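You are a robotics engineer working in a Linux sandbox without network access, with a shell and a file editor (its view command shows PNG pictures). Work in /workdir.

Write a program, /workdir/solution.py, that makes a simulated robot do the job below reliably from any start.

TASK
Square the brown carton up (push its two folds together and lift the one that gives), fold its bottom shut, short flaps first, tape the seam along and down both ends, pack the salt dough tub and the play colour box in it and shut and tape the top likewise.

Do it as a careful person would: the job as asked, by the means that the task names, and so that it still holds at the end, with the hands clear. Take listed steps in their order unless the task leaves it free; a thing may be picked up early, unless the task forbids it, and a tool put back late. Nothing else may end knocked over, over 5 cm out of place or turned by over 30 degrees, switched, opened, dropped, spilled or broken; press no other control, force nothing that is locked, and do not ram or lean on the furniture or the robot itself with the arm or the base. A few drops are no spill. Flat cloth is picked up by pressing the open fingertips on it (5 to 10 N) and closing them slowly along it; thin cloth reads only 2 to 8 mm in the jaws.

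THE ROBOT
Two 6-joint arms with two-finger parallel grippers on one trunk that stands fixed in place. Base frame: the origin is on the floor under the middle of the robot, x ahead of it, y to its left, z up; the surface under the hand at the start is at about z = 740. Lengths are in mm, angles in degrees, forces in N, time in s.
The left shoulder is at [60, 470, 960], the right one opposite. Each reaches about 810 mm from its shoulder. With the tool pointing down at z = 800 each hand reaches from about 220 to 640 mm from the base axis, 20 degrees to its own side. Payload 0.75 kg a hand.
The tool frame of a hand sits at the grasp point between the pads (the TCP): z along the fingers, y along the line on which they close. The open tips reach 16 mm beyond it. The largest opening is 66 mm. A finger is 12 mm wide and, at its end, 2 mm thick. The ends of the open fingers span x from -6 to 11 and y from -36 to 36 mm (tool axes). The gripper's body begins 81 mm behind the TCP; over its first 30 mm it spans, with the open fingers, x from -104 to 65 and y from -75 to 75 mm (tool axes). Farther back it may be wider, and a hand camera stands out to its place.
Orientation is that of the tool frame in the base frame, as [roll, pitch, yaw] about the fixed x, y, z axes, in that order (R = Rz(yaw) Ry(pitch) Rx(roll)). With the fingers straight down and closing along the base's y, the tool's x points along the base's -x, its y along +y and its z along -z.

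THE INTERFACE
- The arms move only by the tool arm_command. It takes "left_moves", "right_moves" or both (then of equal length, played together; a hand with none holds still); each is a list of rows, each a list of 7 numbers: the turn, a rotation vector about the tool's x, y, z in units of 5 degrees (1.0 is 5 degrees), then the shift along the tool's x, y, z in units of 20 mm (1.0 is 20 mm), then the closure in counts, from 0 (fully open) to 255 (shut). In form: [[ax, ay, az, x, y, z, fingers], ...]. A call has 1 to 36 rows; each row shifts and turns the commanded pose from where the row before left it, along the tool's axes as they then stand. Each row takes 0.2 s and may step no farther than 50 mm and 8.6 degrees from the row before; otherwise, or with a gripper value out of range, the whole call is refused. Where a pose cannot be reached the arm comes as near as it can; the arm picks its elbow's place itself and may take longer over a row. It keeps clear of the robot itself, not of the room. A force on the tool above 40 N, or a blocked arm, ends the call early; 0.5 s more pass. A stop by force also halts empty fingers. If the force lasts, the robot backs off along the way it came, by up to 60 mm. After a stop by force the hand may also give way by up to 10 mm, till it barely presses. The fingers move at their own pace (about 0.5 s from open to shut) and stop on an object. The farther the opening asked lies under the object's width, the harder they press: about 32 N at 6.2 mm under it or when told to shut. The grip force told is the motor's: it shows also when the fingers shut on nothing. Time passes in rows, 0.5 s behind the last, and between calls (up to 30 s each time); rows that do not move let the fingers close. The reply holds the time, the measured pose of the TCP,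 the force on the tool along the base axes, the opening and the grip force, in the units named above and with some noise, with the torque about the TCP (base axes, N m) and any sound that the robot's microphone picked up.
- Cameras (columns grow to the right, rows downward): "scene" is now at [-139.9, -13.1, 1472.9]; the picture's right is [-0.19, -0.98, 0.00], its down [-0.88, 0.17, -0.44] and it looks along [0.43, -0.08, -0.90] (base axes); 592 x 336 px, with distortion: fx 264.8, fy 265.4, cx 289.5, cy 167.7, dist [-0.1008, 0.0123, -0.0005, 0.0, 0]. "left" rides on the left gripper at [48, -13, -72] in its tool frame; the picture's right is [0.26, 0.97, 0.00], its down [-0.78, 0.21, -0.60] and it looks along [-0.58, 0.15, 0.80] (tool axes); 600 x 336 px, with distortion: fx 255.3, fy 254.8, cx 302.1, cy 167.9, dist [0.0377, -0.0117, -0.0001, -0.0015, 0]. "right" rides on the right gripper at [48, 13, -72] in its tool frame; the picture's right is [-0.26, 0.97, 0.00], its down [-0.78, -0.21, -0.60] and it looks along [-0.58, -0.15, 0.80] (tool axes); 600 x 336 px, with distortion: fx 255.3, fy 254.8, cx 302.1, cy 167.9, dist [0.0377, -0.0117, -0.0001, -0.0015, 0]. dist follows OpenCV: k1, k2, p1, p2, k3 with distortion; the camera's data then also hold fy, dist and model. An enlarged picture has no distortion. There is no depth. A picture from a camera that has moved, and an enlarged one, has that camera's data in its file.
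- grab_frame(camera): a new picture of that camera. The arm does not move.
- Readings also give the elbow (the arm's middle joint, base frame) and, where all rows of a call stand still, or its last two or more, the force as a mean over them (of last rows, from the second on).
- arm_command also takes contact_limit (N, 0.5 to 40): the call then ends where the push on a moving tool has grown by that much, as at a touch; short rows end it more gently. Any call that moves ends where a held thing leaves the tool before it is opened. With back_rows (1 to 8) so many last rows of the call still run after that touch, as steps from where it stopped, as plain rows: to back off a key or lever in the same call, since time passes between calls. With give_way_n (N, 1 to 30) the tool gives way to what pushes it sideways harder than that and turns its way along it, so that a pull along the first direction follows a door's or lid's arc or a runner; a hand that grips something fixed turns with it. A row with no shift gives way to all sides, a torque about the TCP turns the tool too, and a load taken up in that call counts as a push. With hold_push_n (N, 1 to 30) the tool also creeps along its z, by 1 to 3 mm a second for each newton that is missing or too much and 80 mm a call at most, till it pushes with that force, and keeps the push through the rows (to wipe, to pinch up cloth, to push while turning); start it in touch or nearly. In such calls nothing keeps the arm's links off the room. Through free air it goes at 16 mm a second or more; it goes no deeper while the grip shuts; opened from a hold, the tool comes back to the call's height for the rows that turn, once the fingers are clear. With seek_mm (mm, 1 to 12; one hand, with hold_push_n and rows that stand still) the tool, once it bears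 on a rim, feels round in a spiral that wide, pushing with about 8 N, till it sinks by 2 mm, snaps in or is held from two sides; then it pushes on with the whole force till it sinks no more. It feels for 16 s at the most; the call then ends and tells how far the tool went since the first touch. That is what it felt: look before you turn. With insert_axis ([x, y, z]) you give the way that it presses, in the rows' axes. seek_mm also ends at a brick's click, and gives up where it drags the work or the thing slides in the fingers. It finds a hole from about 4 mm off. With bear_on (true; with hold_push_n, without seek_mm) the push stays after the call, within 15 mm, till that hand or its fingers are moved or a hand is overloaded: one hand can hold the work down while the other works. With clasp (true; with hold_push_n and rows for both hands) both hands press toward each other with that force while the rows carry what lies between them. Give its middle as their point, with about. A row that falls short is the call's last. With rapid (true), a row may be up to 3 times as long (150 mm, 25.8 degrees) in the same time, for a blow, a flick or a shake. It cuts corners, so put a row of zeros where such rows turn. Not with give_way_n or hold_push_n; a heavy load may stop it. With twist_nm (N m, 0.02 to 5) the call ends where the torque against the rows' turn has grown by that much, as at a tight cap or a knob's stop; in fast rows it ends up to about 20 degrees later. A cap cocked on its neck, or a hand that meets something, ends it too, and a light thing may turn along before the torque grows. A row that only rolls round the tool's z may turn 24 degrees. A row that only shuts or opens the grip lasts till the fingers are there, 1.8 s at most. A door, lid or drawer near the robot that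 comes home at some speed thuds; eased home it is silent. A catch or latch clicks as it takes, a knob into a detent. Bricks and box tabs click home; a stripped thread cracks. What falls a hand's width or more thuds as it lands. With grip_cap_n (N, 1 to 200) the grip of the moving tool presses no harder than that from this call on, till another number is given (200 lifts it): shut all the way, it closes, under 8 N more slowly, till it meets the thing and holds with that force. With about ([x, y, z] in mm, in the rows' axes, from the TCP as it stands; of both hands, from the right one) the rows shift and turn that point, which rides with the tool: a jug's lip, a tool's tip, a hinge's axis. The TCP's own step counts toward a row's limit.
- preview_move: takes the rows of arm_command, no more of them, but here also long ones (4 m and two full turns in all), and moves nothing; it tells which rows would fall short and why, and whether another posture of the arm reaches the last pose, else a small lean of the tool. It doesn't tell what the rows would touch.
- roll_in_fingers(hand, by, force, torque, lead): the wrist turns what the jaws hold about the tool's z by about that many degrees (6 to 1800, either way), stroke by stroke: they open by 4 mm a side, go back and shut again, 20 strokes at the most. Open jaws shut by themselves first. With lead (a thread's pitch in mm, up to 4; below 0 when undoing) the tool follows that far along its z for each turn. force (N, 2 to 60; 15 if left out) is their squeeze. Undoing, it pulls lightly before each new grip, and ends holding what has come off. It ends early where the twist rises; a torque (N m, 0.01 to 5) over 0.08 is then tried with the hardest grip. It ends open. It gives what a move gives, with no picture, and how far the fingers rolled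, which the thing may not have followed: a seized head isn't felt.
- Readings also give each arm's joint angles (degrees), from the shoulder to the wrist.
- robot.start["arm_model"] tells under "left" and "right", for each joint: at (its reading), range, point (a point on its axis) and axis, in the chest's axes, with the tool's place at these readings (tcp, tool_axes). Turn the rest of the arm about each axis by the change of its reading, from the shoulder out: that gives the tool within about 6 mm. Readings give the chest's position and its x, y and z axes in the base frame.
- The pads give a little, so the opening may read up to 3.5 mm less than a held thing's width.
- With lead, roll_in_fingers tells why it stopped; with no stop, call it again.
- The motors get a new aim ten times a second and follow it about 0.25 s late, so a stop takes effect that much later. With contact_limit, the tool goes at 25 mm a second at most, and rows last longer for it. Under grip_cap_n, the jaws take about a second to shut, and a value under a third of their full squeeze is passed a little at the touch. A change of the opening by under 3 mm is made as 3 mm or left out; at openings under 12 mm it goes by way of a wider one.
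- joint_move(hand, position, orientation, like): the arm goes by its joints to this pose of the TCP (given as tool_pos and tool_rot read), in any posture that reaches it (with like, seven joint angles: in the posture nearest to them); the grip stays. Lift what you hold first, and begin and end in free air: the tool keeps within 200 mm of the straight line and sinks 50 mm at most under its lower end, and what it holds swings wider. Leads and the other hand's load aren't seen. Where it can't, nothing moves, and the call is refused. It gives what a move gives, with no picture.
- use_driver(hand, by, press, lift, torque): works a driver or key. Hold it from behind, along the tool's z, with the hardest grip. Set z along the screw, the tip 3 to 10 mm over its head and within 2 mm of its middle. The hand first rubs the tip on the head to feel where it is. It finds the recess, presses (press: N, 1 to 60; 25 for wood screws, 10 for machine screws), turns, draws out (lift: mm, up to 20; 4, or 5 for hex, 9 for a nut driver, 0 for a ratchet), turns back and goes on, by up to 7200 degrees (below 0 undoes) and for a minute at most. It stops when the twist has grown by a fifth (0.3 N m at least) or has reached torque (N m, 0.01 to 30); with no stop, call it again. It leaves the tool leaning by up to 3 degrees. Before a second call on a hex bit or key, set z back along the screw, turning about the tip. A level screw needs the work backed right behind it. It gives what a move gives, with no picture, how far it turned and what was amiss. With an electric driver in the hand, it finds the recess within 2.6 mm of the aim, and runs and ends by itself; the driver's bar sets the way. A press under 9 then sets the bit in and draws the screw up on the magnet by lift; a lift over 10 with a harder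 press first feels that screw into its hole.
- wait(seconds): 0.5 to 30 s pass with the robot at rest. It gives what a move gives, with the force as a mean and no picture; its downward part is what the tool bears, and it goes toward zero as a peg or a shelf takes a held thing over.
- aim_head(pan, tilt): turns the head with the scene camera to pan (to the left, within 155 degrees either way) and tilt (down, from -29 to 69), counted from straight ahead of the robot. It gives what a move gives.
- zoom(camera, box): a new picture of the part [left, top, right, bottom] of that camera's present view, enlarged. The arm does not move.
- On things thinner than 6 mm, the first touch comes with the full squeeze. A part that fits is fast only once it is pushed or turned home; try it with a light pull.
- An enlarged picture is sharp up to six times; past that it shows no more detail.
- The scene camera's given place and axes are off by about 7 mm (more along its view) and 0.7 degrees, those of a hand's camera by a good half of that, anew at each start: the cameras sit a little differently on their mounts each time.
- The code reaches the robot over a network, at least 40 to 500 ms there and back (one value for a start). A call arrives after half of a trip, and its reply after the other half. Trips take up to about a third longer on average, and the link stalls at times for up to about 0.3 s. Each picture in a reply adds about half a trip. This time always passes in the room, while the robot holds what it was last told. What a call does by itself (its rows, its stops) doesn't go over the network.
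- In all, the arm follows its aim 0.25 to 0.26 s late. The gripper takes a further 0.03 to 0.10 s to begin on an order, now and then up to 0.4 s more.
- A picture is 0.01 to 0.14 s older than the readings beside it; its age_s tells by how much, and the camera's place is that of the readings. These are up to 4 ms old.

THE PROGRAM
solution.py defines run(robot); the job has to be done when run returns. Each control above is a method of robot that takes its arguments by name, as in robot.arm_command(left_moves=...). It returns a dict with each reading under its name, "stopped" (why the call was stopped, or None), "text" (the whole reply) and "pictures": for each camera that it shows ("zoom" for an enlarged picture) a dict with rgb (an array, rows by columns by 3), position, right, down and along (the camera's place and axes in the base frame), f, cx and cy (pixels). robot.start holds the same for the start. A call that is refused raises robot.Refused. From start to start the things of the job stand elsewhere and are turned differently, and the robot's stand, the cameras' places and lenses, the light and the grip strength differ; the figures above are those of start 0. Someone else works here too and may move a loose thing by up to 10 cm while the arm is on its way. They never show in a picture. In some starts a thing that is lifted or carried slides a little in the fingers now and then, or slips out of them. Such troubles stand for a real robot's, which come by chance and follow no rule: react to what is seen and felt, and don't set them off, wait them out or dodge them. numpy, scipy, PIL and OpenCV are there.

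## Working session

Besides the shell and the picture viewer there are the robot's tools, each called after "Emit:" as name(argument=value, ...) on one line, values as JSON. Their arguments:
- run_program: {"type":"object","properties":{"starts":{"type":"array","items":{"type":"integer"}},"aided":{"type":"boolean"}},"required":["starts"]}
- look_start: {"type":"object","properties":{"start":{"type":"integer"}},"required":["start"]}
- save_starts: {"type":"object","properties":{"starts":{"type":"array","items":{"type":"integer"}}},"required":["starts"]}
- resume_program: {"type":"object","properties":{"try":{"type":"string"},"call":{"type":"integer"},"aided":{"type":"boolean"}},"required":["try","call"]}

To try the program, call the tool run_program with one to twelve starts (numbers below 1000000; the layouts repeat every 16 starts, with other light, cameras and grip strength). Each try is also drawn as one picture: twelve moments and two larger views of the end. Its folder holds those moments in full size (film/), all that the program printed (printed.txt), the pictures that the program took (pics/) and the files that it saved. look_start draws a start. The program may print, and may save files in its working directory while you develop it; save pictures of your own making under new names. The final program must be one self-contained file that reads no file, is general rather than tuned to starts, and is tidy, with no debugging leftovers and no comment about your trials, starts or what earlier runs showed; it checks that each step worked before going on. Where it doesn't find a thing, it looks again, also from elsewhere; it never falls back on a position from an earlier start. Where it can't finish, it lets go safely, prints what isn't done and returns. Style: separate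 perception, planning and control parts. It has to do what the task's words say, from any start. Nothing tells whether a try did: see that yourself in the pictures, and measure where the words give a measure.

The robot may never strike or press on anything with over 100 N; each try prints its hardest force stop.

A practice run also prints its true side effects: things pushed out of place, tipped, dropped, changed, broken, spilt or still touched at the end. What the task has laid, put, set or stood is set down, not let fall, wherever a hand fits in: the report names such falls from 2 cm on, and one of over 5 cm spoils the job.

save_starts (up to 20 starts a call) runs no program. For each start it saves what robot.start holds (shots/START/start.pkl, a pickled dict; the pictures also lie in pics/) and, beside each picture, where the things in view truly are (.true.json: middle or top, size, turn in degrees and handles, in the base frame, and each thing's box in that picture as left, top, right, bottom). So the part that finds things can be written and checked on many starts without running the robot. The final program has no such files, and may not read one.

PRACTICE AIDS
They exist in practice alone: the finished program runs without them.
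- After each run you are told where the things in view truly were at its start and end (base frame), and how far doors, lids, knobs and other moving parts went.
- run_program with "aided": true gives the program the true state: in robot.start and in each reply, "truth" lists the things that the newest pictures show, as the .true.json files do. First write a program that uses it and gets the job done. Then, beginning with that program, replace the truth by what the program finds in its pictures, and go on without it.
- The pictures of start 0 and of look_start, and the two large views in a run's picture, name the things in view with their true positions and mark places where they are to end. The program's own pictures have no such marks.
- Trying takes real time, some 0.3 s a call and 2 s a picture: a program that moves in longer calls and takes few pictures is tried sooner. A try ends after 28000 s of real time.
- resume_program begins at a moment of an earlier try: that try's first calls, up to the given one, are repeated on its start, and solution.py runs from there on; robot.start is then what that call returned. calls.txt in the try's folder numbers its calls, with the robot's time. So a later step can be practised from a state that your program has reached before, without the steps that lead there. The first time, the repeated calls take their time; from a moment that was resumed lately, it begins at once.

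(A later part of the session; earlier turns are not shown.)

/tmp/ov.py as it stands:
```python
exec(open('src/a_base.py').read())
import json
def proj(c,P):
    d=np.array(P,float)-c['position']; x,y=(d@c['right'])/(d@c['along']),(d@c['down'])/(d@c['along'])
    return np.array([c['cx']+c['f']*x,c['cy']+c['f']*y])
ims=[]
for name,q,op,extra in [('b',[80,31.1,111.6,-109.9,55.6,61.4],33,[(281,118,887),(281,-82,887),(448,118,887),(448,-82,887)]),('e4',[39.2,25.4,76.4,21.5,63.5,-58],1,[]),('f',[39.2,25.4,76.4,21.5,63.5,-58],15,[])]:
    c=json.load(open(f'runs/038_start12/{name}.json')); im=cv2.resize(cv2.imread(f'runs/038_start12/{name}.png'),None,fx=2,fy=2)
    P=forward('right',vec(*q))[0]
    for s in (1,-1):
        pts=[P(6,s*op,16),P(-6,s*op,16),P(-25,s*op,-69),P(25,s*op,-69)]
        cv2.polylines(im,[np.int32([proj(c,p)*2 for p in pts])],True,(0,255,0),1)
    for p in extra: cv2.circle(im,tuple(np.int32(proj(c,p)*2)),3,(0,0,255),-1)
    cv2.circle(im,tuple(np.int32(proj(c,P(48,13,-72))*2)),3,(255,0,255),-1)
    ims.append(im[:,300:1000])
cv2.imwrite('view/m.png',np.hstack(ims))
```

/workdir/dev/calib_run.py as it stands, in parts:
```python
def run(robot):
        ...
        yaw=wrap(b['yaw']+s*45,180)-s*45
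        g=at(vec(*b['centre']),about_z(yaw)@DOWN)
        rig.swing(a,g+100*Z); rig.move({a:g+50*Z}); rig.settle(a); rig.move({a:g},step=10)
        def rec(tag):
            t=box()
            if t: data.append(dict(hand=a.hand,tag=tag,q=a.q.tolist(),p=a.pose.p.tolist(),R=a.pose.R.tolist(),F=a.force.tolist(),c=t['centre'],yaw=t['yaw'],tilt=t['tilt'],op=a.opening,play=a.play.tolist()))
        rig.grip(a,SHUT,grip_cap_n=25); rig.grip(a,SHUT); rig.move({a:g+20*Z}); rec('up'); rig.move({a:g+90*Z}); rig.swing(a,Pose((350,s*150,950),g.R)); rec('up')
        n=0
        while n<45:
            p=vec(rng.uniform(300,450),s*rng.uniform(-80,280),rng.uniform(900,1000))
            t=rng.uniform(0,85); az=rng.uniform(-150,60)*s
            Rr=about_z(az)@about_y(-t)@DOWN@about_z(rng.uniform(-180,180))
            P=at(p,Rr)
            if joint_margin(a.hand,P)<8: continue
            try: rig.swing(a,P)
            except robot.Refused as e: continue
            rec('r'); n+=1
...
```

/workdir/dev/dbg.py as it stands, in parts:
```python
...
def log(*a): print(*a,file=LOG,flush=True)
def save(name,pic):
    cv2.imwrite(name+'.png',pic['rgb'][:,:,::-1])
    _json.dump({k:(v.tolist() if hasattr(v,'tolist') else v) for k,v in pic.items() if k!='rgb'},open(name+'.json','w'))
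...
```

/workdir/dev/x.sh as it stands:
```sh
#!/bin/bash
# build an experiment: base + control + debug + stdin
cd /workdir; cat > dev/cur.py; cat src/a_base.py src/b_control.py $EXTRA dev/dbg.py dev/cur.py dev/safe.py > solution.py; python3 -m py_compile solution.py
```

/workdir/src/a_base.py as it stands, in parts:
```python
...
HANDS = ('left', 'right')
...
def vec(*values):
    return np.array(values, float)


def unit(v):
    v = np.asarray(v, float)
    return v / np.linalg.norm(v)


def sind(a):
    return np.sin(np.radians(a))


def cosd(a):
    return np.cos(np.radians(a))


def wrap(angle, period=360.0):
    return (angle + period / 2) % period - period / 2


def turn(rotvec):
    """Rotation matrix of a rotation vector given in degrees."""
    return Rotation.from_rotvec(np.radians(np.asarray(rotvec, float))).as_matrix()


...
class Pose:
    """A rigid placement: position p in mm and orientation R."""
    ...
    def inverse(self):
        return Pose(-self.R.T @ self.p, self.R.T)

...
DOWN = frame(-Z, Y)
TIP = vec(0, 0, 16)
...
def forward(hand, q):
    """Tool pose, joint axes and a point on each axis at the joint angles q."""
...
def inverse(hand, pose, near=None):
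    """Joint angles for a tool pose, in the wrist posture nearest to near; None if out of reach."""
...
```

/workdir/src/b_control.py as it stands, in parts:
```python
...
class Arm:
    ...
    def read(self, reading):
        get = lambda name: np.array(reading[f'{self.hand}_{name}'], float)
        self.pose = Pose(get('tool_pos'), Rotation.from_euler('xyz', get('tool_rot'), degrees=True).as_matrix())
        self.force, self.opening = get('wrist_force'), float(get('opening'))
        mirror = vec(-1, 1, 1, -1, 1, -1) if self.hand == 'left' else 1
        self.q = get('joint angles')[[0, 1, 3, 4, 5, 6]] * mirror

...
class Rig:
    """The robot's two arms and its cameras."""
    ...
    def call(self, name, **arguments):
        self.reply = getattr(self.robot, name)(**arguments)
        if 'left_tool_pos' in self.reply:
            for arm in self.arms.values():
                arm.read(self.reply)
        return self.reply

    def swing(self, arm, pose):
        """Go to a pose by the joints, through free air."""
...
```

```bash
cd /workdir; cat > dev/fitcal.py <<'EOF'
exec(open('src/a_base.py').read())
import json,sys
np.set_printoptions(precision=2,suppress=True,linewidth=200)
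def grav(hand,q):
    """gravity levers (m per unit force) of three masses at each joint"""
    pose,axes,pts=forward(hand,q)
    mom=lambda place:np.einsum('ij,ij->i',axes,np.cross((place-pts)/1000,-Z))
    return mom(pts[2]),mom(pts[3]),mom(pts[3]+pose.R[:,2]*100),mom(pts[3]+pose.R[:,2]*100-pose.R[:,0]*100)-mom(pts[3]+pose.R[:,2]*100),mom(pose.p)
def load(f,hand): return [d for d in json.load(open(f)) if d['hand']==hand]
def qof(d): return inverse(d['hand'],Pose(d['p'],d['R']),np.array(d['q']))
if __name__=='__main__':
  for f in sys.argv[1:]:
    for hand in HANDS:
        D=load(f,hand); print(f,hand,len(D))
        for d in D[:12]+D[-1:]:
            P=Pose(d['p'],d['R']); q=qof(d)
            print(d['tag'],q.round(),'dq %.1f'%np.abs(wrap(q-d['q'])).max(),'err',(np.array(d['c'])-P(0,0,16)).round(1),'local',P.inverse()(d['c']).round(1),'tilt',d['tilt'],round(np.degrees(np.arccos(-P.R[2,2]))),d['op'])
EOF
python3 dev/fitcal.py runs/040_start9/calib.json
```

```text
runs/040_start9/calib.json left 48
up [-48.  61.  39.   0.  80. -85.] dq 0.1 err [-2.1  3.1  0.1] local [-0.2  3.7 15.9] tilt 0 0 44.0
up [-48.  17.  89.   0.  74. -85.] dq 0.1 err [-2.8  2.9  0.2] local [ 0.5  4.1 15.8] tilt 1 0 44.0
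r [-48.  39.  47.   2.  92. -43.] dq 0.2 err [-3.3  6.  -0.5] local [ 3.8  5.7 16.4] tilt 2 3 44.0
r [-23.  14. 104. -39.  74.  79.] dq 0.1 err [0.4 5.4 1.1] local [ 4.  -0.3 12.1] tilt 41 38 44.0
r [-61.  19.  82.   7.  56. 157.] dq 0.1 err [ 6.   4.5 -2.1] local [ 0.8 -7.4 18.3] tilt 20 23 44.0
r [-27.  25.  76. -24.  80. -96.] dq 0.1 err [-0.6 -2.   3.8] local [ 3.4  0.3 13.4] tilt 24 24 44.0
r [-57.  15.  90.   4.  72.  83.] dq 0.1 err [ 5.1  9.7 -1.2] local [10.  -4.5 17.5] tilt 2 5 44.0
r [-58.  15.  93.  21.  32.  62.] dq 0.1 err [ 9.  11.8 -5.5] local [14.7 -5.1 19.2] tilt 40 43 44.0
r [-48.  40.  45.   1.  93. 112.] dq 0.2 err [ 6.1  7.6 -0.7] local [ 8.4 -5.  16.9] tilt 2 2 44.0
r [ -40.    7.  100.   19.   62. -163.] dq 0.0 err [ 2.5  1.1 -2.4] local [-0.2 -1.8 19.2] tilt 20 21 44.0
r [ -76.    5.  131.   86.   52. -152.] dq 0.0 err [ 8.3  7.8 -3.1] local [-4.3  8.4 23.2] tilt 63 61 44.0
r [ -43.    7.   99.    5.   46. -119.] dq 0.1 err [ 0.4  0.7 -2.9] local [-1.2  1.1 18.5] tilt 28 29 44.0
dn [-63.  49.  61.   0.  70. -63.] dq 0.1 err [-4.7  7.6 -2.5] local [ 4.7  7.6 18.5] tilt 2 0 43.9
runs/040_start9/calib.json right 48
up [62. 43. 73.  0. 64. 61.] dq 0.1 err [ 3.3 -8.1  0.9] local [-3.2 -8.1 15.1] tilt 2 0 44.2
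up [48. 17. 89. -0. 74. 48.] dq 0.1 err [ 0.  -6.  -0.6] local [-0.  -6.  16.6] tilt 2 0 44.2
r [ 32.   4. 117.  34.  24.  87.] dq 0.1 err [ 1.6 -4.  -2.2] local [-4.8  0.4 16.3] tilt 38 41 44.0
r [ 67.   8. 107. -37.  43.  66.] dq 0.1 err [  6.1 -10.1  -4.1] local [  1.3 -11.7  20.2] tilt 37 37 44.0
r [ 67.   9. 119. -66.  54. -21.] dq 0.1 err [  4.9 -12.6  -1.3] local [10.6  6.6 21.3] tilt 51 51 44.0
r [ 62.  21.  91. -28.  25. -68.] dq 0.1 err [ 6.4 -8.1 -5.6] local [ 8.5  7.5 18.9] tilt 45 46 44.0
r [ 60.  15. 103. -42.  79.  23.] dq 0.1 err [ 1.1 -9.  -1.1] local [ 6.1 -3.7 21.7] tilt 44 43 44.0
r [ 50.  11.  95. -10.  46. -28.] dq 0.1 err [ 1.5 -7.  -3.9] local [ 7.9 -1.1 17.9] tilt 30 30 44.0
r [  56.   13.  135. -112.   69.  -91.] dq 0.1 err [  6.4 -13.1   2.4] local [-9.5  8.9 22.9] tilt 82 83 44.0
r [  51.   22.   74.   -4.   50. -108.] dq 0.1 err [ 1.9 -5.8 -4.4] local [ 2.9  6.6 18.2] tilt 31 33 44.0
r [ 46.  29.  64.   9.  70. -74.] dq 0.1 err [ 0.7 -5.1 -1.1] local [ 4.9  1.9 15.5] tilt 20 19 44.0
r [ 39.  25.  76.  34.  94. 144.] dq 0.1 err [ 1.6 -3.8  3.5] local [-2.6 -0.  11.2] tilt 39 37 44.0
dn [61. 42. 74.  0. 64. 61.] dq 0.1 err [ 1.1 -8.4 -3.3] local [-1.1 -8.4 19.3] tilt 2 0 44.0
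```

```bash
cd /workdir; cat > dev/fit2.py <<'EOF'
exec(open('dev/fitcal.py').read().split("if __name__")[0])
def torque(hand,q):
    e,w,h,side,tip=grav(hand,q)
    # N m, rough masses
    return np.array([0,1,0,0,0,0])*e*0.35*25+np.array([0,1,1,0,0,0])*w*8+h*9+side*1.0
def fit(f,hand,mode):
    D=load(f,hand); Q=[qof(d) for d in D]; T=[torque(hand,q) for q in Q]
    def model(x,q,t):
        dq=x[:6].copy()
        if 'f' in mode: dq+=x[12:18]*t
        if 'b' in mode: dq+=x[18:24]*np.tanh(t/0.1)
        return forward(hand,q+dq)[0]*Pose(x[6:9],turn(x[9:12])@DOWN.T)
    def res(x):
        r=[]
        for d,q,t in zip(D,Q,T):
            B=model(x,q,t); tilt=np.degrees(np.arccos(np.clip(B.R[2,2],-1,1)))
            yaw=np.degrees(np.arctan2(B.R[1,0],B.R[0,0]))
            r+=[*(B.p-d['c']),tilt-d['tilt'],wrap(yaw-d['yaw'],180)*np.hypot(*B.R[:2,0])**2*(d['tilt']<60)]
        return np.r_[r,x[:6]*.05,x[9:]*.05]
    x0=np.zeros(24); x0[8]=16
    s=least_squares(res,x0,loss='soft_l1'); r=s.fun[:5*len(D)].reshape(-1,5)
    print(hand,mode,'rms',r.std(0),'\n  off',s.x[:6],'grasp',s.x[6:12],'\n  flex',s.x[12:18],'back',s.x[18:])
for f in sys.argv[1:]:
  for hand in HANDS:
    for mode in ('','f','b','fb'): fit(f,hand,mode)
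EOF
python3 dev/fit2.py runs/040_start9/calib.json
```

```text
left  rms [1.32 1.2  1.12 0.63 0.47] 
  off [ 0.98  0.24 -0.44 -1.04  1.53  0.36] grasp [ 6.8  -0.26 17.88  0.95 -0.29  0.37] 
  flex [0. 0. 0. 0. 0. 0.] back [0. 0. 0. 0. 0. 0.]
left f rms [1.31 1.15 0.96 0.6  0.45] 
  off [ 0.98  0.67 -0.6  -1.07  1.58  0.39] grasp [ 6.9  -0.13 17.17  0.84 -0.29  0.36] 
  flex [ 0.   -0.03  0.02 -0.69 -0.02 -0.23] back [0. 0. 0. 0. 0. 0.]
left b rms [1.3  1.12 1.08 0.62 0.46] 
  off [ 0.97  0.13 -0.21 -1.02  1.51  0.36] grasp [ 6.86 -0.14 17.75  0.89 -0.27  0.36] 
  flex [ 0.  0. -0. -0.  0. -0.] back [-0.    0.13 -0.21 -0.18  0.1   0.04]
left fb rms [1.28 1.15 0.98 0.6  0.45] 
  off [ 0.98  0.35 -0.25 -1.06  1.6   0.37] grasp [ 6.88 -0.17 17.11  0.84 -0.29  0.38] 
  flex [-0.   -0.03 -0.01 -0.74 -0.48 -2.46] back [-0.    0.35 -0.25  0.02  0.2   0.27]
right  rms [1.13 1.05 0.84 0.43 0.3 ] 
  off [-1.1   0.16 -0.27  1.36  1.48 -2.3 ] grasp [ 0.38 -0.2  17.55  0.89 -1.45 -2.29] 
  flex [0. 0. 0. 0. 0. 0.] back [0. 0. 0. 0. 0. 0.]
right f rms [1.1  1.04 0.82 0.38 0.29] 
  off [-1.1   0.36 -0.13  1.37  1.56 -2.29] grasp [ 0.47 -0.13 17.17  0.83 -1.43 -2.29] 
  flex [ 0.   -0.01 -0.04 -0.38  0.02  1.05] back [0. 0. 0. 0. 0. 0.]
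right b rms [1.05 1.06 0.83 0.42 0.29] 
  off [-1.09  0.07 -0.11  1.37  1.44 -2.29] grasp [ 0.41 -0.12 17.51  0.89 -1.41 -2.29] 
  flex [-0. -0. -0. -0.  0. -0.] back [-0.    0.07 -0.11 -0.14  0.08  0.09]
right fb rms [1.09 1.03 0.79 0.4  0.29] 
  off [-1.1   0.19 -0.04  1.37  1.52 -2.29] grasp [ 0.48 -0.05 17.17  0.83 -1.43 -2.29] 
  flex [-0.   -0.01 -0.05 -0.18 -0.47  1.72] back [ 0.    0.19 -0.04 -0.12  0.23 -0.11]
```

```bash
cd /workdir; sed -i 's/while n<45/while n<24/' dev/calib_run.py; dev/x.sh < dev/calib_run.py
```

```text
(no output)
```

Emit:
run_program(starts=[25,41,57], aided=true)

```text
start 25: the program ran to its end; ended at 190 s after 155 calls; force stops 0; side effects: none; picture: runs/041_start25/film.png
truly, at the start (base frame, mm): brown carton middle [283.0, -87.0, 742.0], turned -88.0 degrees; salt dough tub middle [347.0, 111.0, 771.0], turned 157.0 degrees; brown carton inside top [241.0, -89.0, 813.0], turned -88.0 degrees; play colour box middle [456.0, 36.0, 765.0], turned -143.0 degrees; brown carton back top flap middle [372.0, -224.0, 751.0], turned to 0.0 degrees (shut 90.0, open 0.0); brown carton back wall middle [289.0, -227.0, 751.0], turned to 178.0 degrees (shut 90.0, open 0.0); brown carton front top flap middle [367.0, -84.0, 742.0], turned to 0.0 degrees (shut 90.0, open 0.0); pin cap middle [373.0, 250.0, 749.0], turned 90.0 degrees; noodle die middle [278.0, 250.0, 747.0], turned 90.0 degrees; brown carton left top flap middle [362.0, -54.0, 748.0], turned to 0.0 degrees (shut 90.0, open 0.0); press piston middle [478.0, 245.0, 777.0], turned 90.0 degrees; brown carton back bottom flap middle [205.0, -230.0, 751.0], turned to 0.0 degrees (shut 90.0, open 0.0); brown carton left wall middle [282.0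, -57.0, 748.0], turned to 2.0 degrees (shut 90.0, open 0.0); carton leaflet middle [645.0, -233.0, 873.0], turned -90.0 degrees; lever knob middle [383.0, 340.0, 757.0], turned 90.0 degrees; brown carton left bottom flap middle [202.0, -60.0, 748.0], turned to 0.0 degrees (shut 90.0, open 0.0)
truly, at the end (base frame, mm): brown carton middle [283.0, -87.0, 742.0], turned -88.0 degrees; salt dough tub middle [347.0, 111.0, 771.0], turned 157.0 degrees; brown carton inside top [241.0, -89.0, 813.0], turned -88.0 degrees; play colour box middle [314.0, -29.0, 774.0], turned -177.0 degrees; lever knob middle [383.0, 340.0, 757.0], turned 90.0 degrees; star die middle [288.0, 340.0, 747.0], turned 90.0 degrees; pin cap middle [373.0, 250.0, 749.0], turned 90.0 degrees; noodle die middle [278.0, 250.0, 747.0], turned 90.0 degrees; brown carton back wall middle [289.0, -227.0, 751.0], turned to 178.0 degrees (shut 90.0, open 0.0); press barrel middle [488.0, 335.0, 775.0], turned 90.0 degrees; brown carton back top flap middle [372.0, -224.0, 751.0], turned to 0.0 degrees (shut 90.0, open 0.0); press stand middle [435.0, 465.0, 837.0], turned -90.0 degrees; press piston middle [478.0, 245.0, 777.0], turned 90.0 degrees; brown carton back bottom flap middle [205.0, -230.0, 751.0], turned to 0.0 degrees (shut 90.0, open 0.0); pivot pin middle [393.0, 595.0, 780.0], turned 90.0 degrees; brown carton front top flap middle [367.0, -84.0, 742.0], turned to 0.0 degrees (shut 90.0, open 0.0)
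truly, parts that move: brown carton back top flap turns from 90 (shut) to 0 (open) degrees: 0 at the start, 0 to 0 on the way, 0 at the end; brown carton back wall turns from 90 (shut) to 0 (open) degrees: 178 at the start, 178 to 178 on the way, 178 at the end; brown carton front top flap turns from 90 (shut) to 0 (open) degrees: 0 at the start, 0 to 0 on the way, 0 at the end; brown carton left top flap turns from 90 (shut) to 0 (open) degrees: 0 at the start, 0 to 0.1 on the way, 0.1 at the end; brown carton back bottom flap turns from 90 (shut) to 0 (open) degrees: 0 at the start, 0 to 0 on the way, 0 at the end; brown carton left wall turns from 90 (shut) to 0 (open) degrees: 2 at the start, 2 to 2 on the way, 2 at the end; brown carton left bottom flap turns from 90 (shut) to 0 (open) degrees: 0 at the start, 0 to 0 on the way, 0 at the end

start 41: the program ran to its end; ended at 220 s after 166 calls; force stops 0; side effects: none; picture: runs/041_start41/film.png
truly, at the start (base frame, mm): salt dough tub middle [347.0, 111.0, 771.0], turned 157.0 degrees; brown carton inside top [241.0, -89.0, 813.0], turned -88.0 degrees; play colour box middle [456.0, 36.0, 765.0], turned -143.0 degrees; brown carton left top flap middle [362.0, -54.0, 748.0], turned to 0.0 degrees (shut 90.0, open 0.0); brown carton left wall middle [282.0, -57.0, 748.0], turned to 2.0 degrees (shut 90.0, open 0.0); pin cap middle [373.0, 250.0, 749.0], turned 90.0 degrees; noodle die middle [278.0, 250.0, 747.0], turned 90.0 degrees; press piston middle [478.0, 245.0, 777.0], turned 90.0 degrees; brown carton front top flap middle [367.0, -84.0, 742.0], turned to 0.0 degrees (shut 90.0, open 0.0); brown carton back top flap middle [372.0, -224.0, 751.0], turned to 0.0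 degrees (shut 90.0, open 0.0); brown carton left bottom flap middle [202.0, -60.0, 748.0], turned to 0.0 degrees (shut 90.0, open 0.0); brown carton back wall middle [289.0, -227.0, 751.0], turned to 178.0 degrees (shut 90.0, open 0.0); lever knob middle [383.0, 340.0, 757.0], turned 90.0 degrees; brown carton back bottom flap middle [205.0, -230.0, 751.0], turned to 0.0 degrees (shut 90.0, open 0.0); star die middle [288.0, 340.0, 747.0], turned 90.0 degrees; press barrel middle [488.0, 335.0, 775.0], turned 90.0 degrees
truly, at the end (base frame, mm): salt dough tub middle [347.0, 111.0, 771.0], turned 157.0 degrees; brown carton inside top [242.0, -90.0, 813.0], turned -88.0 degrees; play colour box middle [310.0, -27.0, 774.0], turned -177.0 degrees; lever knob middle [383.0, 340.0, 757.0], turned 90.0 degrees; star die middle [288.0, 340.0, 747.0], turned 90.0 degrees; pin cap middle [373.0, 250.0, 749.0], turned 90.0 degrees; noodle die middle [278.0, 250.0, 747.0], turned 90.0 degrees; brown carton back wall middle [289.0, -228.0, 751.0], turned to 178.0 degrees (shut 90.0, open 0.0); brown carton back top flap middle [373.0, -225.0, 751.0], turned to 0.0 degrees (shut 90.0, open 0.0); press barrel middle [488.0, 335.0, 775.0], turned 90.0 degrees; press stand middle [435.0, 465.0, 837.0], turned -90.0 degrees; press piston middle [478.0, 245.0, 777.0], turned 90.0 degrees; brown carton back bottom flap middle [205.0, -232.0, 751.0], turned to 0.0 degrees (shut 90.0, open 0.0); pivot pin middle [393.0, 595.0, 780.0], turned 90.0 degrees; brown carton front top flap middle [368.0, -86.0, 742.0], turned to 0.1 degrees (shut 90.0, open 0.0); pin block middle [393.0, 595.0, 762.0], turned -90.0 degrees
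truly, parts that move: brown carton left top flap turns from 90 (shut) to 0 (open) degrees: 0 at the start, 0 to 0.4 on the way, 0.1 at the end; brown carton left wall turns from 90 (shut) to 0 (open) degrees: 2 at the start, 2 to 2 on the way, 2 at the end; brown carton front top flap turns from 90 (shut) to 0 (open) degrees: 0 at the start, 0 to 0.1 on the way, 0.1 at the end; brown carton back top flap turns from 90 (shut) to 0 (open) degrees: 0 at the start, 0 to 0 on the way, 0 at the end; brown carton left bottom flap turns from 90 (shut) to 0 (open) degrees: 0 at the start, 0 to 0 on the way, 0 at the end; brown carton back wall turns from 90 (shut) to 0 (open) degrees: 178 at the start, 178 to 178 on the way, 178 at the end; brown carton back bottom flap turns from 90 (shut) to 0 (open) degrees: 0 at the start, 0 to 0 on the way, 0 at the end

start 57: the program ran to its end; ended at 195 s after 160 calls; force stops 0; side effects: none; picture: runs/041_start57/film.png
truly, at the start (base frame, mm): salt dough tub middle [347.0, 111.0, 771.0], turned 157.0 degrees; brown carton inside top [241.0, -89.0, 813.0], turned -88.0 degrees; play colour box middle [456.0, 36.0, 765.0], turned -143.0 degrees; brown carton back top flap middle [372.0, -224.0, 751.0], turned to 0.0 degrees (shut 90.0, open 0.0); brown carton back wall middle [289.0, -227.0, 751.0], turned to 178.0 degrees (shut 90.0, open 0.0); brown carton front top flap middle [367.0, -84.0, 742.0], turned to 0.0 degrees (shut 90.0, open 0.0); brown carton left top flap middle [362.0, -54.0, 748.0], turned to 0.0 degrees (shut 90.0, open 0.0); brown carton left wall middle [282.0, -57.0, 748.0], turned to 2.0 degrees (shut 90.0, open 0.0); pin cap middle [373.0, 250.0, 749.0], turned 90.0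 degrees; brown carton back bottom flap middle [205.0, -230.0, 751.0], turned to 0.0 degrees (shut 90.0, open 0.0); press piston middle [478.0, 245.0, 777.0], turned 90.0 degrees; noodle die middle [278.0, 250.0, 747.0], turned 90.0 degrees; carton leaflet middle [645.0, -233.0, 873.0], turned -90.0 degrees; brown carton left bottom flap middle [202.0, -60.0, 748.0], turned to 0.0 degrees (shut 90.0, open 0.0); lever knob middle [383.0, 340.0, 757.0], turned 90.0 degrees; press barrel middle [488.0, 335.0, 775.0], turned 90.0 degrees
truly, at the end (base frame, mm): salt dough tub middle [347.0, 111.0, 771.0], turned 157.0 degrees; brown carton inside top [241.0, -89.0, 813.0], turned -88.0 degrees; play colour box middle [310.0, -29.0, 774.0], turned -177.0 degrees; lever knob middle [383.0, 340.0, 757.0], turned 90.0 degrees; star die middle [288.0, 340.0, 747.0], turned 90.0 degrees; pin cap middle [373.0, 250.0, 749.0], turned 90.0 degrees; noodle die middle [278.0, 250.0, 747.0], turned 90.0 degrees; brown carton back wall middle [289.0, -227.0, 751.0], turned to 178.0 degrees (shut 90.0, open 0.0); press barrel middle [488.0, 335.0, 775.0], turned 90.0 degrees; brown carton back top flap middle [372.0, -224.0, 751.0], turned to 0.0 degrees (shut 90.0, open 0.0); press stand middle [435.0, 465.0, 837.0], turned -90.0 degrees; press piston middle [478.0, 245.0, 777.0], turned 90.0 degrees; brown carton back bottom flap middle [205.0, -230.0, 751.0], turned to 0.0 degrees (shut 90.0, open 0.0); pivot pin middle [393.0, 595.0, 780.0], turned 90.0 degrees; brown carton front top flap middle [367.0, -84.0, 742.0], turned to 0.0 degrees (shut 90.0, open 0.0); pin block middle [393.0, 595.0, 762.0], turned -90.0 degrees
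truly, parts that move: brown carton back top flap turns from 90 (shut) to 0 (open) degrees: 0 at the start, 0 to 0 on the way, 0 at the end; brown carton back wall turns from 90 (shut) to 0 (open) degrees: 178 at the start, 178 to 178 on the way, 178 at the end; brown carton front top flap turns from 90 (shut) to 0 (open) degrees: 0 at the start, 0 to 0 on the way, 0 at the end; brown carton left top flap turns from 90 (shut) to 0 (open) degrees: 0 at the start, 0 to 0.4 on the way, 0.3 at the end; brown carton left wall turns from 90 (shut) to 0 (open) degrees: 2 at the start, 2 to 2 on the way, 2 at the end; brown carton back bottom flap turns from 90 (shut) to 0 (open) degrees: 0 at the start, 0 to 0 on the way, 0 at the end; brown carton left bottom flap turns from 90 (shut) to 0 (open) degrees: 0 at the start, 0 to 0 on the way, 0 at the end
```

```bash
cd /workdir; sed -i "s/for mode in ('','f','b','fb')/for mode in ('','f')/" dev/fit2.py; tail -qn1 runs/041*/log.txt; python3 dev/fit2.py runs/041*/calib.json | grep -v "flex \[0. 0. 0" | cut -d'b' -f1
```

```text
54
54
54
left  rms [0.85 1.07 0.89 0.44 0.29] 
  off [ 0.92  0.31 -0.56 -0.96  1.78  0.47] grasp [ 4.79 -0.33 14.63  1.8  -0.96  0.46] 
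left f rms [0.9  1.07 0.72 0.4  0.27] 
  off [ 0.92  0.95 -0.81 -0.99  1.9   0.48] grasp [ 4.86 -0.34 13.55  1.82 -0.97  0.48] 
  flex [-0.   -0.05  0.02 -0.36 -0.37  1.32] 
right  rms [1.27 1.06 1.14 0.46 0.36] 
  off [-1.06  0.07 -0.11  1.36  1.39 -2.3 ] grasp [-2.12 -0.42 14.    0.64 -2.71 -2.31] 
right f rms [1.16 0.97 1.07 0.46 0.37] 
  off [-1.08  0.22 -0.27  1.43  1.32 -2.32] grasp [-1.96 -0.27 13.2   0.62 -2.66 -2.33] 
  flex [-0.   -0.    0.04 -0.66 -0.39  3.21] 
left  rms [1.79 2.27 4.41 1.11 0.39] 
  off [ 0.87 -0.03 -0.34 -0.96  1.53  0.39] grasp [ 6.16 -0.03 19.59  0.07 -1.89  0.39] 
left f rms [1.87 2.14 4.33 1.11 0.44] 
  off [ 0.92  0.06  0.26 -1.03  1.8   0.42] grasp [ 5.96 -0.08 20.42  0.2  -1.99  0.43] 
  flex [-0.   -0.01 -0.16  0.93  0.62  0.89] 
right  rms [2.96 2.49 5.28 0.87 0.3 ] 
  off [-1.12  0.48 -0.44  1.45  1.81 -2.78] grasp [ 1.39 -0.23 30.42  0.09  1.36 -2.78] 
right f rms [2.7  2.44 5.07 0.92 0.3 ] 
  off [-1.16  1.38 -1.01  1.62  1.77 -2.82] grasp [ 1.84 -0.27 28.95  0.1   1.39 -2.82] 
  flex [-0.   -0.07  0.1  -0.72 -0.6  -3.03] 
left  rms [0.96 1.1  0.79 0.46 0.29] 
  off [ 0.93  0.27 -0.54 -1.02  1.73  0.37] grasp [ 5.79 -0.3  15.99  1.3  -0.67  0.37] 
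left f rms [0.99 1.1  0.6  0.41 0.27] 
  off [ 0.93  0.83 -0.82 -1.03  1.82  0.38] grasp [ 5.93 -0.31 14.82  1.28 -0.67  0.39] 
  flex [-0.   -0.04  0.03 -0.5  -0.32  3.38] 
right  rms [1.15 1.05 0.97 0.32 0.33] 
  off [-1.08  0.09 -0.1   1.43  1.38 -2.43] grasp [ 0.97 -0.41 15.95  1.2  -2.3  -2.42] 
right f rms [1.05 0.98 0.85 0.3  0.33] 
  off [-1.11  0.47 -0.1   1.54  1.42 -2.45] grasp [ 1.23 -0.34 14.87  1.2  -2.21 -2.45] 
  flex [ 0.   -0.02 -0.02 -0.78 -0.34  3.18] 
```

Emit:
run_program(starts=[12,4], aided=true)

```text
start 12: the program ran to its end; ended at 183 s after 155 calls; force stops 0; side effects: none; picture: runs/042_start12/film.png
truly, at the start (base frame, mm): brown carton middle [403.0, 5.0, 742.0], turned -90.0 degrees; salt dough tub middle [442.0, 196.0, 771.0], turned 13.0 degrees; brown carton inside top [361.0, 5.0, 813.0], turned -90.0 degrees; play colour box middle [466.0, 296.0, 765.0], turned -91.0 degrees; brown carton back bottom flap middle [319.0, -135.0, 751.0], turned to 0.0 degrees (shut 90.0, open 0.0); brown carton back wall middle [403.0, -135.0, 751.0], turned to 178.0 degrees (shut 90.0, open 0.0); brown carton front bottom flap middle [319.0, 5.0, 742.0], turned to 0.0 degrees (shut 90.0, open 0.0); brown carton left bottom flap middle [323.0, 35.0, 748.0], turned to 0.0 degrees (shut 90.0, open 0.0); brown carton back top flap middle [487.0, -135.0, 751.0], turned to 0.0 degrees (shut 90.0, open 0.0); brown carton left wall middle [403.0, 35.0, 748.0], turned to 2.0 degrees (shut 90.0, open 0.0); brown carton front top flap middle [487.0, 5.0, 742.0], turned to 0.0 degrees (shut 90.0, open 0.0); brown carton left top flap middle [483.0, 35.0, 748.0], turned to 0.0 degrees (shut 90.0, open 0.0); pin cap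 middle [423.0, 450.0, 749.0], turned 90.0 degrees; press piston middle [528.0, 445.0, 777.0], turned 90.0 degrees; noodle die middle [328.0, 450.0, 747.0], turned 90.0 degrees; red tape gun middle [442.0, -371.0, 769.0], turned 10.0 degrees
truly, at the end (base frame, mm): brown carton middle [402.0, 5.0, 742.0], turned -90.0 degrees; salt dough tub middle [442.0, 196.0, 771.0], turned 13.0 degrees; brown carton inside top [360.0, 5.0, 813.0], turned -90.0 degrees; play colour box middle [310.0, -23.0, 776.0], turned -4.0 degrees; red tape gun middle [442.0, -371.0, 769.0], turned 10.0 degrees; noodle die middle [328.0, 450.0, 747.0], turned 90.0 degrees; pin cap middle [423.0, 450.0, 749.0], turned 90.0 degrees; brown carton right bottom flap middle [323.0, -166.0, 744.0], turned to -0.1 degrees (shut 90.0, open 0.0); brown carton right wall middle [403.0, -165.0, 744.0], turned to 2.0 degrees (shut 90.0, open 0.0); brown carton back bottom flap middle [319.0, -135.0, 750.0], turned to 0.5 degrees (shut 90.0, open 0.0); brown carton back wall middle [403.0, -135.0, 751.0], turned to 178.0 degrees (shut 90.0, open 0.0); press piston middle [528.0, 445.0, 777.0], turned 90.0 degrees; star die middle [338.0, 540.0, 747.0], turned 90.0 degrees; brown carton right top flap middle [483.0, -165.0, 744.0], turned to -0.0 degrees (shut 90.0, open 0.0); lever knob middle [433.0, 540.0, 757.0], turned 90.0 degrees; brown carton back top flap middle [487.0, -135.0, 751.0], turned to 0.0 degrees (shut 90.0, open 0.0)
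truly, parts that move: brown carton back bottom flap turns from 90 (shut) to 0 (open) degrees: 0 at the start, 0 to 0.5 on the way, 0.5 at the end; brown carton back wall turns from 90 (shut) to 0 (open) degrees: 178 at the start, 178 to 178 on the way, 178 at the end; brown carton front bottom flap turns from 90 (shut) to 0 (open) degrees: 0 at the start, 0 to 0 on the way, 0 at the end; brown carton left bottom flap turns from 90 (shut) to 0 (open) degrees: 0 at the start, 0 to 0.4 on the way, 0.4 at the end; brown carton back top flap turns from 90 (shut) to 0 (open) degrees: 0 at the start, 0 to 0 on the way, 0 at the end; brown carton left wall turns from 90 (shut) to 0 (open) degrees: 2 at the start, 2 to 2 on the way, 2 at the end; brown carton front top flap turns from 90 (shut) to 0 (open) degrees: 0 at the start, 0 to 0 on the way, -0 at the end; brown carton left top flap turns from 90 (shut) to 0 (open) degrees: 0 at the start, 0 to 0 on the way, 0 at the end

start 4: the program ran to its end; ended at 96 s after 71 calls; force stops 0; side effects: none; picture: runs/042_start4/film.png
truly, at the start (base frame, mm): brown carton middle [405.0, 51.0, 742.0], turned -97.0 degrees; salt dough tub middle [414.0, 315.0, 771.0], turned 116.0 degrees; brown carton inside top [363.0, 56.0, 813.0], turned -97.0 degrees; play colour box middle [372.0, 217.0, 765.0], turned -7.0 degrees; brown carton back bottom flap middle [304.0, -77.0, 751.0], turned to 0.0 degrees (shut 90.0, open 0.0); brown carton back wall middle [387.0, -88.0, 751.0], turned to 178.0 degrees (shut 90.0, open 0.0); brown carton back top flap middle [471.0, -99.0, 751.0], turned to 0.0 degrees (shut 90.0, open 0.0); brown carton front bottom flap middle [322.0, 61.0, 742.0], turned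 to 0.0 degrees (shut 90.0, open 0.0); brown carton left bottom flap middle [330.0, 91.0, 748.0], turned to 0.0 degrees (shut 90.0, open 0.0); brown carton left wall middle [409.0, 81.0, 748.0], turned to 2.0 degrees (shut 90.0, open 0.0); brown carton front top flap middle [488.0, 40.0, 742.0], turned to 0.0 degrees (shut 90.0, open 0.0); brown carton left top flap middle [488.0, 70.0, 748.0], turned to 0.0 degrees (shut 90.0, open 0.0); carton leaflet middle [625.0, -40.0, 873.0], turned -101.0 degrees; pin cap middle [373.0, 450.0, 749.0], turned 90.0 degrees; noodle die middle [278.0, 450.0, 747.0], turned 90.0 degrees; press piston middle [478.0, 445.0, 777.0], turned 90.0 degrees
truly, at the end (base frame, mm): brown carton middle [405.0, 51.0, 742.0], turned -97.0 degrees; salt dough tub middle [414.0, 315.0, 771.0], turned 116.0 degrees; brown carton inside top [363.0, 56.0, 813.0], turned -97.0 degrees; play colour box middle [374.0, 231.0, 762.0], turned -13.0 degrees; pin cap middle [373.0, 450.0, 749.0], turned 90.0 degrees; noodle die middle [278.0, 450.0, 747.0], turned 90.0 degrees; red tape gun middle [464.0, -375.0, 769.0], turned 0.0 degrees; press piston middle [478.0, 445.0, 777.0], turned 90.0 degrees; lever knob middle [383.0, 540.0, 757.0], turned 90.0 degrees; star die middle [288.0, 540.0, 747.0], turned 90.0 degrees; brown carton right wall middle [384.0, -118.0, 744.0], turned to 2.0 degrees (shut 90.0, open 0.0); press barrel middle [488.0, 535.0, 775.0], turned 90.0 degrees; brown carton back wall middle [387.0, -88.0, 751.0], turned to 178.0 degrees (shut 90.0, open 0.0); brown carton left bottom flap middle [330.0, 91.0, 748.0], turned to 0.0 degrees (shut 90.0, open 0.0); brown carton back bottom flap middle [304.0, -77.0, 751.0], turned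 to 0.0 degrees (shut 90.0, open 0.0); brown carton back top flap middle [471.0, -99.0, 751.0], turned to 0.0 degrees (shut 90.0, open 0.0)
truly, parts that move: brown carton back bottom flap turns from 90 (shut) to 0 (open) degrees: 0 at the start, 0 to 0 on the way, 0 at the end; brown carton back wall turns from 90 (shut) to 0 (open) degrees: 178 at the start, 178 to 178 on the way, 178 at the end; brown carton back top flap turns from 90 (shut) to 0 (open) degrees: 0 at the start, 0 to 0 on the way, 0 at the end; brown carton front bottom flap turns from 90 (shut) to 0 (open) degrees: 0 at the start, 0 to 0 on the way, 0 at the end; brown carton left bottom flap turns from 90 (shut) to 0 (open) degrees: 0 at the start, 0 to 0 on the way, 0 at the end; brown carton left wall turns from 90 (shut) to 0 (open) degrees: 2 at the start, 2 to 2 on the way, 2 at the end; brown carton front top flap turns from 90 (shut) to 0 (open) degrees: 0 at the start, 0 to 0 on the way, 0 at the end; brown carton left top flap turns from 90 (shut) to 0 (open) degrees: 0 at the start, 0 to 0 on the way, 0 at the end
```

```bash
cd /workdir; tail -qn1 runs/042*/log.txt; python3 dev/fit2.py runs/042*/calib.json | grep -v "flex \[0. 0. 0" | cut -d'b' -f1
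```

```text
54
CRASH Failed('the right hand cannot reach [374. 231. 878.]') [('run', 399), ('swing', 245)]
left  rms [0.94 0.93 0.84 0.5  0.49] 
  off [ 0.27 -0.25  0.12 -1.42 -0.12 -0.08] grasp [ 1.11 -0.03 15.37  0.49  1.86 -0.09] 
left f rms [0.93 0.94 0.82 0.5  0.49] 
  off [ 0.27 -0.13  0.27 -1.44 -0.06 -0.08] grasp [ 1.1  -0.01 15.06  0.47  1.91 -0.07] 
  flex [-0.   -0.01 -0.04 -0.07 -0.15  2.28] 
right  rms [1.14 0.71 0.81 0.67 0.6 ] 
  off [-1.76 -0.44  0.63  4.53  0.36 -0.55] grasp [-2.35 -0.22 16.87  1.85 -3.13 -0.55] 
right f rms [1.12 0.68 0.74 0.68 0.59] 
  off [-1.75 -0.94  0.75  4.52  0.2  -0.54] grasp [-2.4  -0.15 17.13  1.83 -3.17 -0.54] 
  flex [ 0.    0.04  0.   -0.13  0.02 -6.91] 
```

```bash
cd /workdir; sed -i "s/P=forward('right',vec(\*q))\[0\]/P=forward('right',vec(*q)+vec(-1.76,-.44,.63,4.53,.36,-1.1))[0]; print(P(TIP))/" /tmp/ov.py; python3 /tmp/ov.py; cat runs/038_start12/calls.txt | tail -26 | head -12; ls runs/038_start12/pics | head -30
```

```text
[329.79643307 -19.65028309 880.77081927]
[429.86100384 -79.78590024 954.61624526]
[429.86100384 -79.78590024 954.61624526]
99 252.5 s zoom
100 252.6 s grab_frame
101 254.9 s arm_command
102 257.4 s joint_move
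103 259.0 s arm_command
104 259.8 s arm_command
105 259.9 s zoom
106 261.5 s arm_command
107 261.6 s zoom
108 262.8 s arm_command
109 263.5 s arm_command
110 263.8 s zoom
123_zoom.json
123_zoom.png
124_scene.json
124_scene.png
129_zoom.json
129_zoom.png
131_zoom.json
131_zoom.png
134_zoom.json
134_zoom.png
136_zoom.json
136_zoom.png
139_zoom.json
139_zoom.png
141_zoom.json
141_zoom.png
143_zoom.json
143_zoom.png
145_zoom.json
145_zoom.png
147_zoom.json
147_zoom.png
149_zoom.json
149_zoom.png
```

View /workdir/view/m.png

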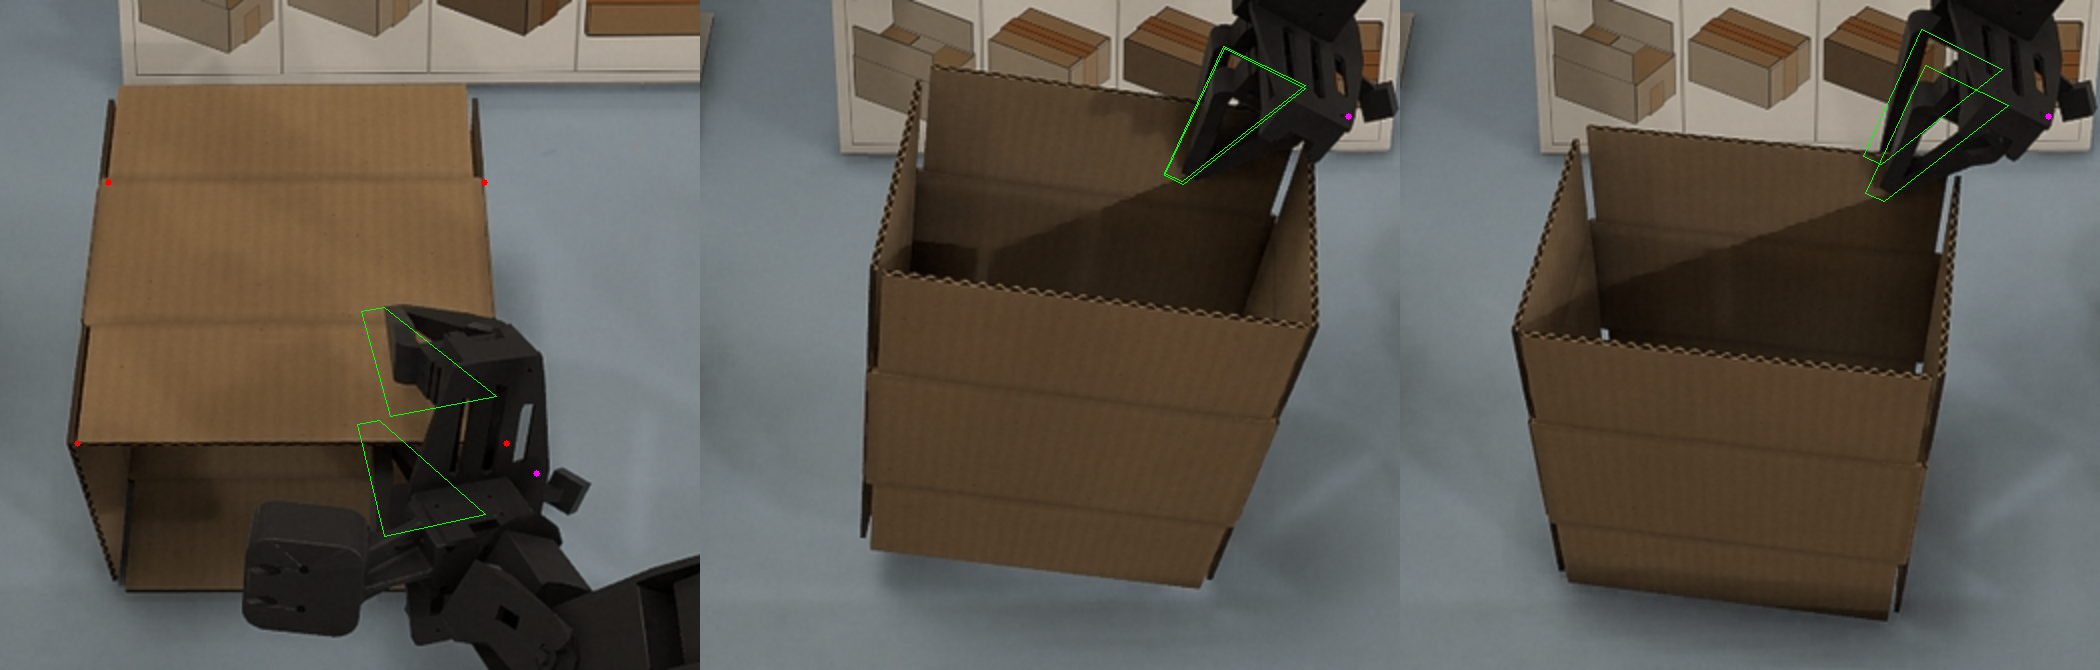

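```bash
cd /workdir
cat > dev/pick_views.py <<'EOF'
exec(open('src/a_base.py').read())
np.set_printoptions(precision=1,suppress=True,linewidth=200)
rng=np.random.default_rng(0)
cam=vec(48,13,-72); along=unit(vec(-.58,-.15,.8))
HANDPTS=np.array([[0,36,16],[0,-36,16],[0,75,-85],[0,-75,-85],[-104,0,-100],[65,0,-70],[0,0,-200]])
cands=[]
for _ in range(200000):
    q=vec(rng.uniform(20,85),rng.uniform(-15,50),rng.uniform(50,135),rng.uniform(-115,115),rng.uniform(25,100),rng.uniform(-160,160))
    P=forward('right',q)[0]; pts=HANDPTS@P.R.T+P.p
    c=P(cam); d=vec(590,-60,830)-c
    if pts[:,2].min()<900 or pts[:,0].max()>470 or pts[:,1].max()>60 or pts[:,0].min()<110: continue
    if not 300<np.linalg.norm(d)<470 or unit(d)@(P.R@along)<cosd(13): continue
    if abs(np.degrees(np.arctan2(d[1],d[0])))>40 or -unit(d)[2]>sind(50): continue
    cands.append(q)
print(len(cands))
def J(q):
    P,axes,pts=forward('right',q); c=P(cam); T=vec(590,-60,830)
    # seen shift of the target region and seen turn, per degree / mm
    Jq=np.vstack([np.cross(axes,T-pts).T*np.pi/180,axes.T])
    Jm=np.vstack([np.hstack([P.R,np.cross(P.R.T,T-c).T*np.pi/180]),np.hstack([np.zeros((3,3)),P.R])])
    Jw=np.eye(6)
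    return np.hstack([Jq,Jm,Jw])/vec(1,1,1,.3,.3,.3)[:,None]
prior=np.diag(1/np.r_[.01,1,1,3,2,3,[4]*3,[.4]*3,[100]*3,[30]*3]**2)
H=[J(q).T@J(q) for q in cands]
work=[vec(80,31,112,-110,56,61),vec(39,25,76,21,63,-58),vec(50,45,70,0,65,0),vec(26,28,107,78,63,80),vec(20,36,93,56,76,53)]
W=[]
for q in work:
    P,axes,pts=forward('right',q); W.append(np.cross(axes,P(TIP)-pts).T*np.pi/180)
W=np.vstack(W)
def cost(idx):
    C=np.linalg.inv(prior+sum(H[i] for i in idx))[:6,:6]; return np.sqrt(np.trace(W@C@W.T)/len(work))
for n in (5,6,8):
    idx=list(rng.choice(len(cands),n))
    for _ in range(3):
        for k in range(n): idx[k]=min(range(len(cands)),key=lambda i:cost(idx[:k]+[i]+idx[k+1:]))
    print(n,cost(idx))
    for i in sorted(idx,key=lambda i:cands[i][3]): P=forward('right',cands[i])[0]; print(cands[i].round(),P(cam),P(TIP))
EOF
python3 dev/pick_views.py; python3 -c "import cv2; print(cv2.__version__, cv2.SIFT_create)"
```

```text
636
5 2.6151383306866323
[ 82.  18. 104. -85.  96. -26.] [ 230.3 -138.7 1100.4] [ 324.1 -126.4 1064.6]
[ 81.   9. 107. -56.  43. 139.] [ 166.9  -15.9 1015.4] [257.  -15.9 969.8]
[ 58.  36.  53. -15.  72. 104.] [ 363.    36.3 1057.1] [421.2   7.2 979.7]
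[ 21. -12. 127.  55.  46. -30.] [ 289.5 -278.8 1041.4] [ 355.9 -219.   994.4]
[ 22.  -6. 133. 112.  36. -11.] [ 349.2 -242.3 1074.5] [ 420.1 -202.1 1014.7]
6 2.407241660279077
[ 82.  18. 104. -85.  96. -26.] [ 230.3 -138.7 1100.4] [ 324.1 -126.4 1064.6]
[ 81.   9. 119. -72.  31. 148.] [145.  -43.  963.9] [235.2 -23.4 922.9]
[ 53.  31.  50. -18.  98.  13.] [ 345.7 -109.  1101.4] [ 412.3 -105.4 1025.4]
[ 22. -15. 130.  42.  38. -19.] [ 288.  -296.  1025.4] [ 363.  -251.9  973.9]
[ 33.   7. 125.  98.  25. -59.] [ 326.1 -186.8  965.2] [ 404.2 -135.3  926.9]
[ 22.  -6. 133. 112.  36. -11.] [ 349.2 -242.3 1074.5] [ 420.1 -202.1 1014.7]
8 2.0791973121794634
[  82.   27.  110. -108.   77.  -96.] [ 226.9  -16.9 1027.3] [322.  -26.  994.1]
[ 80.   2. 123. -72.  74.  -7.] [ 232.5 -217.4 1052.9] [ 310.2 -180.3  999.9]
[ 82.  14.  98. -47.  54. 130.] [ 166.9    1.2 1013.6] [255.3 -10.5 965.9]
[ 53.  31.  50. -18.  98.  13.] [ 345.7 -109.  1101.4] [ 412.3 -105.4 1025.4]
[ 58.  36.  53. -15.  72. 104.] [ 363.    36.3 1057.1] [421.2   7.2 979.7]
[ 21. -12. 127.  55.  46. -30.] [ 289.5 -278.8 1041.4] [ 355.9 -219.   994.4]
[ 22.  -6. 133. 112.  36. -11.] [ 349.2 -242.3 1074.5] [ 420.1 -202.1 1014.7]
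[ 25.   7. 133. 115.  46. -23.] [ 334.8 -214.  1009.5] [ 394.4 -161.3  947.1]
4.12.0 <built-in function SIFT_create>
```

```bash
cd /workdir; cat > dev/views_run.py <<'EOF'
VIEWS=np.array([[58,36,53,-15,72,104],[82,14,98,-47,54,130],[82,27,110,-108,77,-96],[80,2,123,-72,74,-7],[53,31,50,-18,98,13],[21,-12,127,55,46,-30],[25,7,133,115,46,-23],[33,7,125,98,25,-59]],float)
def run(robot):
    import pickle
    rig=Rig(robot); L,R=rig.left,rig.right
    park={L:Pose((300,400,1020),DOWN),R:Pose((300,-400,1020),DOWN)}
    for a in (L,R): rig.swing(a,park[a])
    rig.call('aim_head',pan=0,tilt=52)
    out=[]
    r=rig.call('grab_frame',camera='scene'); out.append(('full',None,r['pictures']['scene'],r.get('truth')))
    for box in ([190,60,400,179],[190,140,400,259],[60,80,270,199],[320,90,530,209]):
        r=rig.call('zoom',camera='scene',box=box); out.append(('scene',None,r['pictures']['zoom'],r.get('truth')))
    for a in (L,R):
        m=vec(-1,1,1,-1,1,-1) if a is L else 1
        for q in VIEWS:
            rig.swing(a,forward(a.hand,q*m)[0])
            r=rig.call('grab_frame',camera=a.hand); out.append((a.hand,(a.pose.p,a.pose.R,a.q),r['pictures'][a.hand],r.get('truth')))
        rig.swing(a,park[a])
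    pickle.dump(out,open('views.pkl','wb'))
    for i,o in enumerate(out): save(f'v{i:02d}',o[2])
    log({k:v for k,v in out[-1][2].items() if k!='rgb'},rig.reply['clock'])
EOF
dev/x.sh < dev/views_run.py
```

```text
(no output)
```

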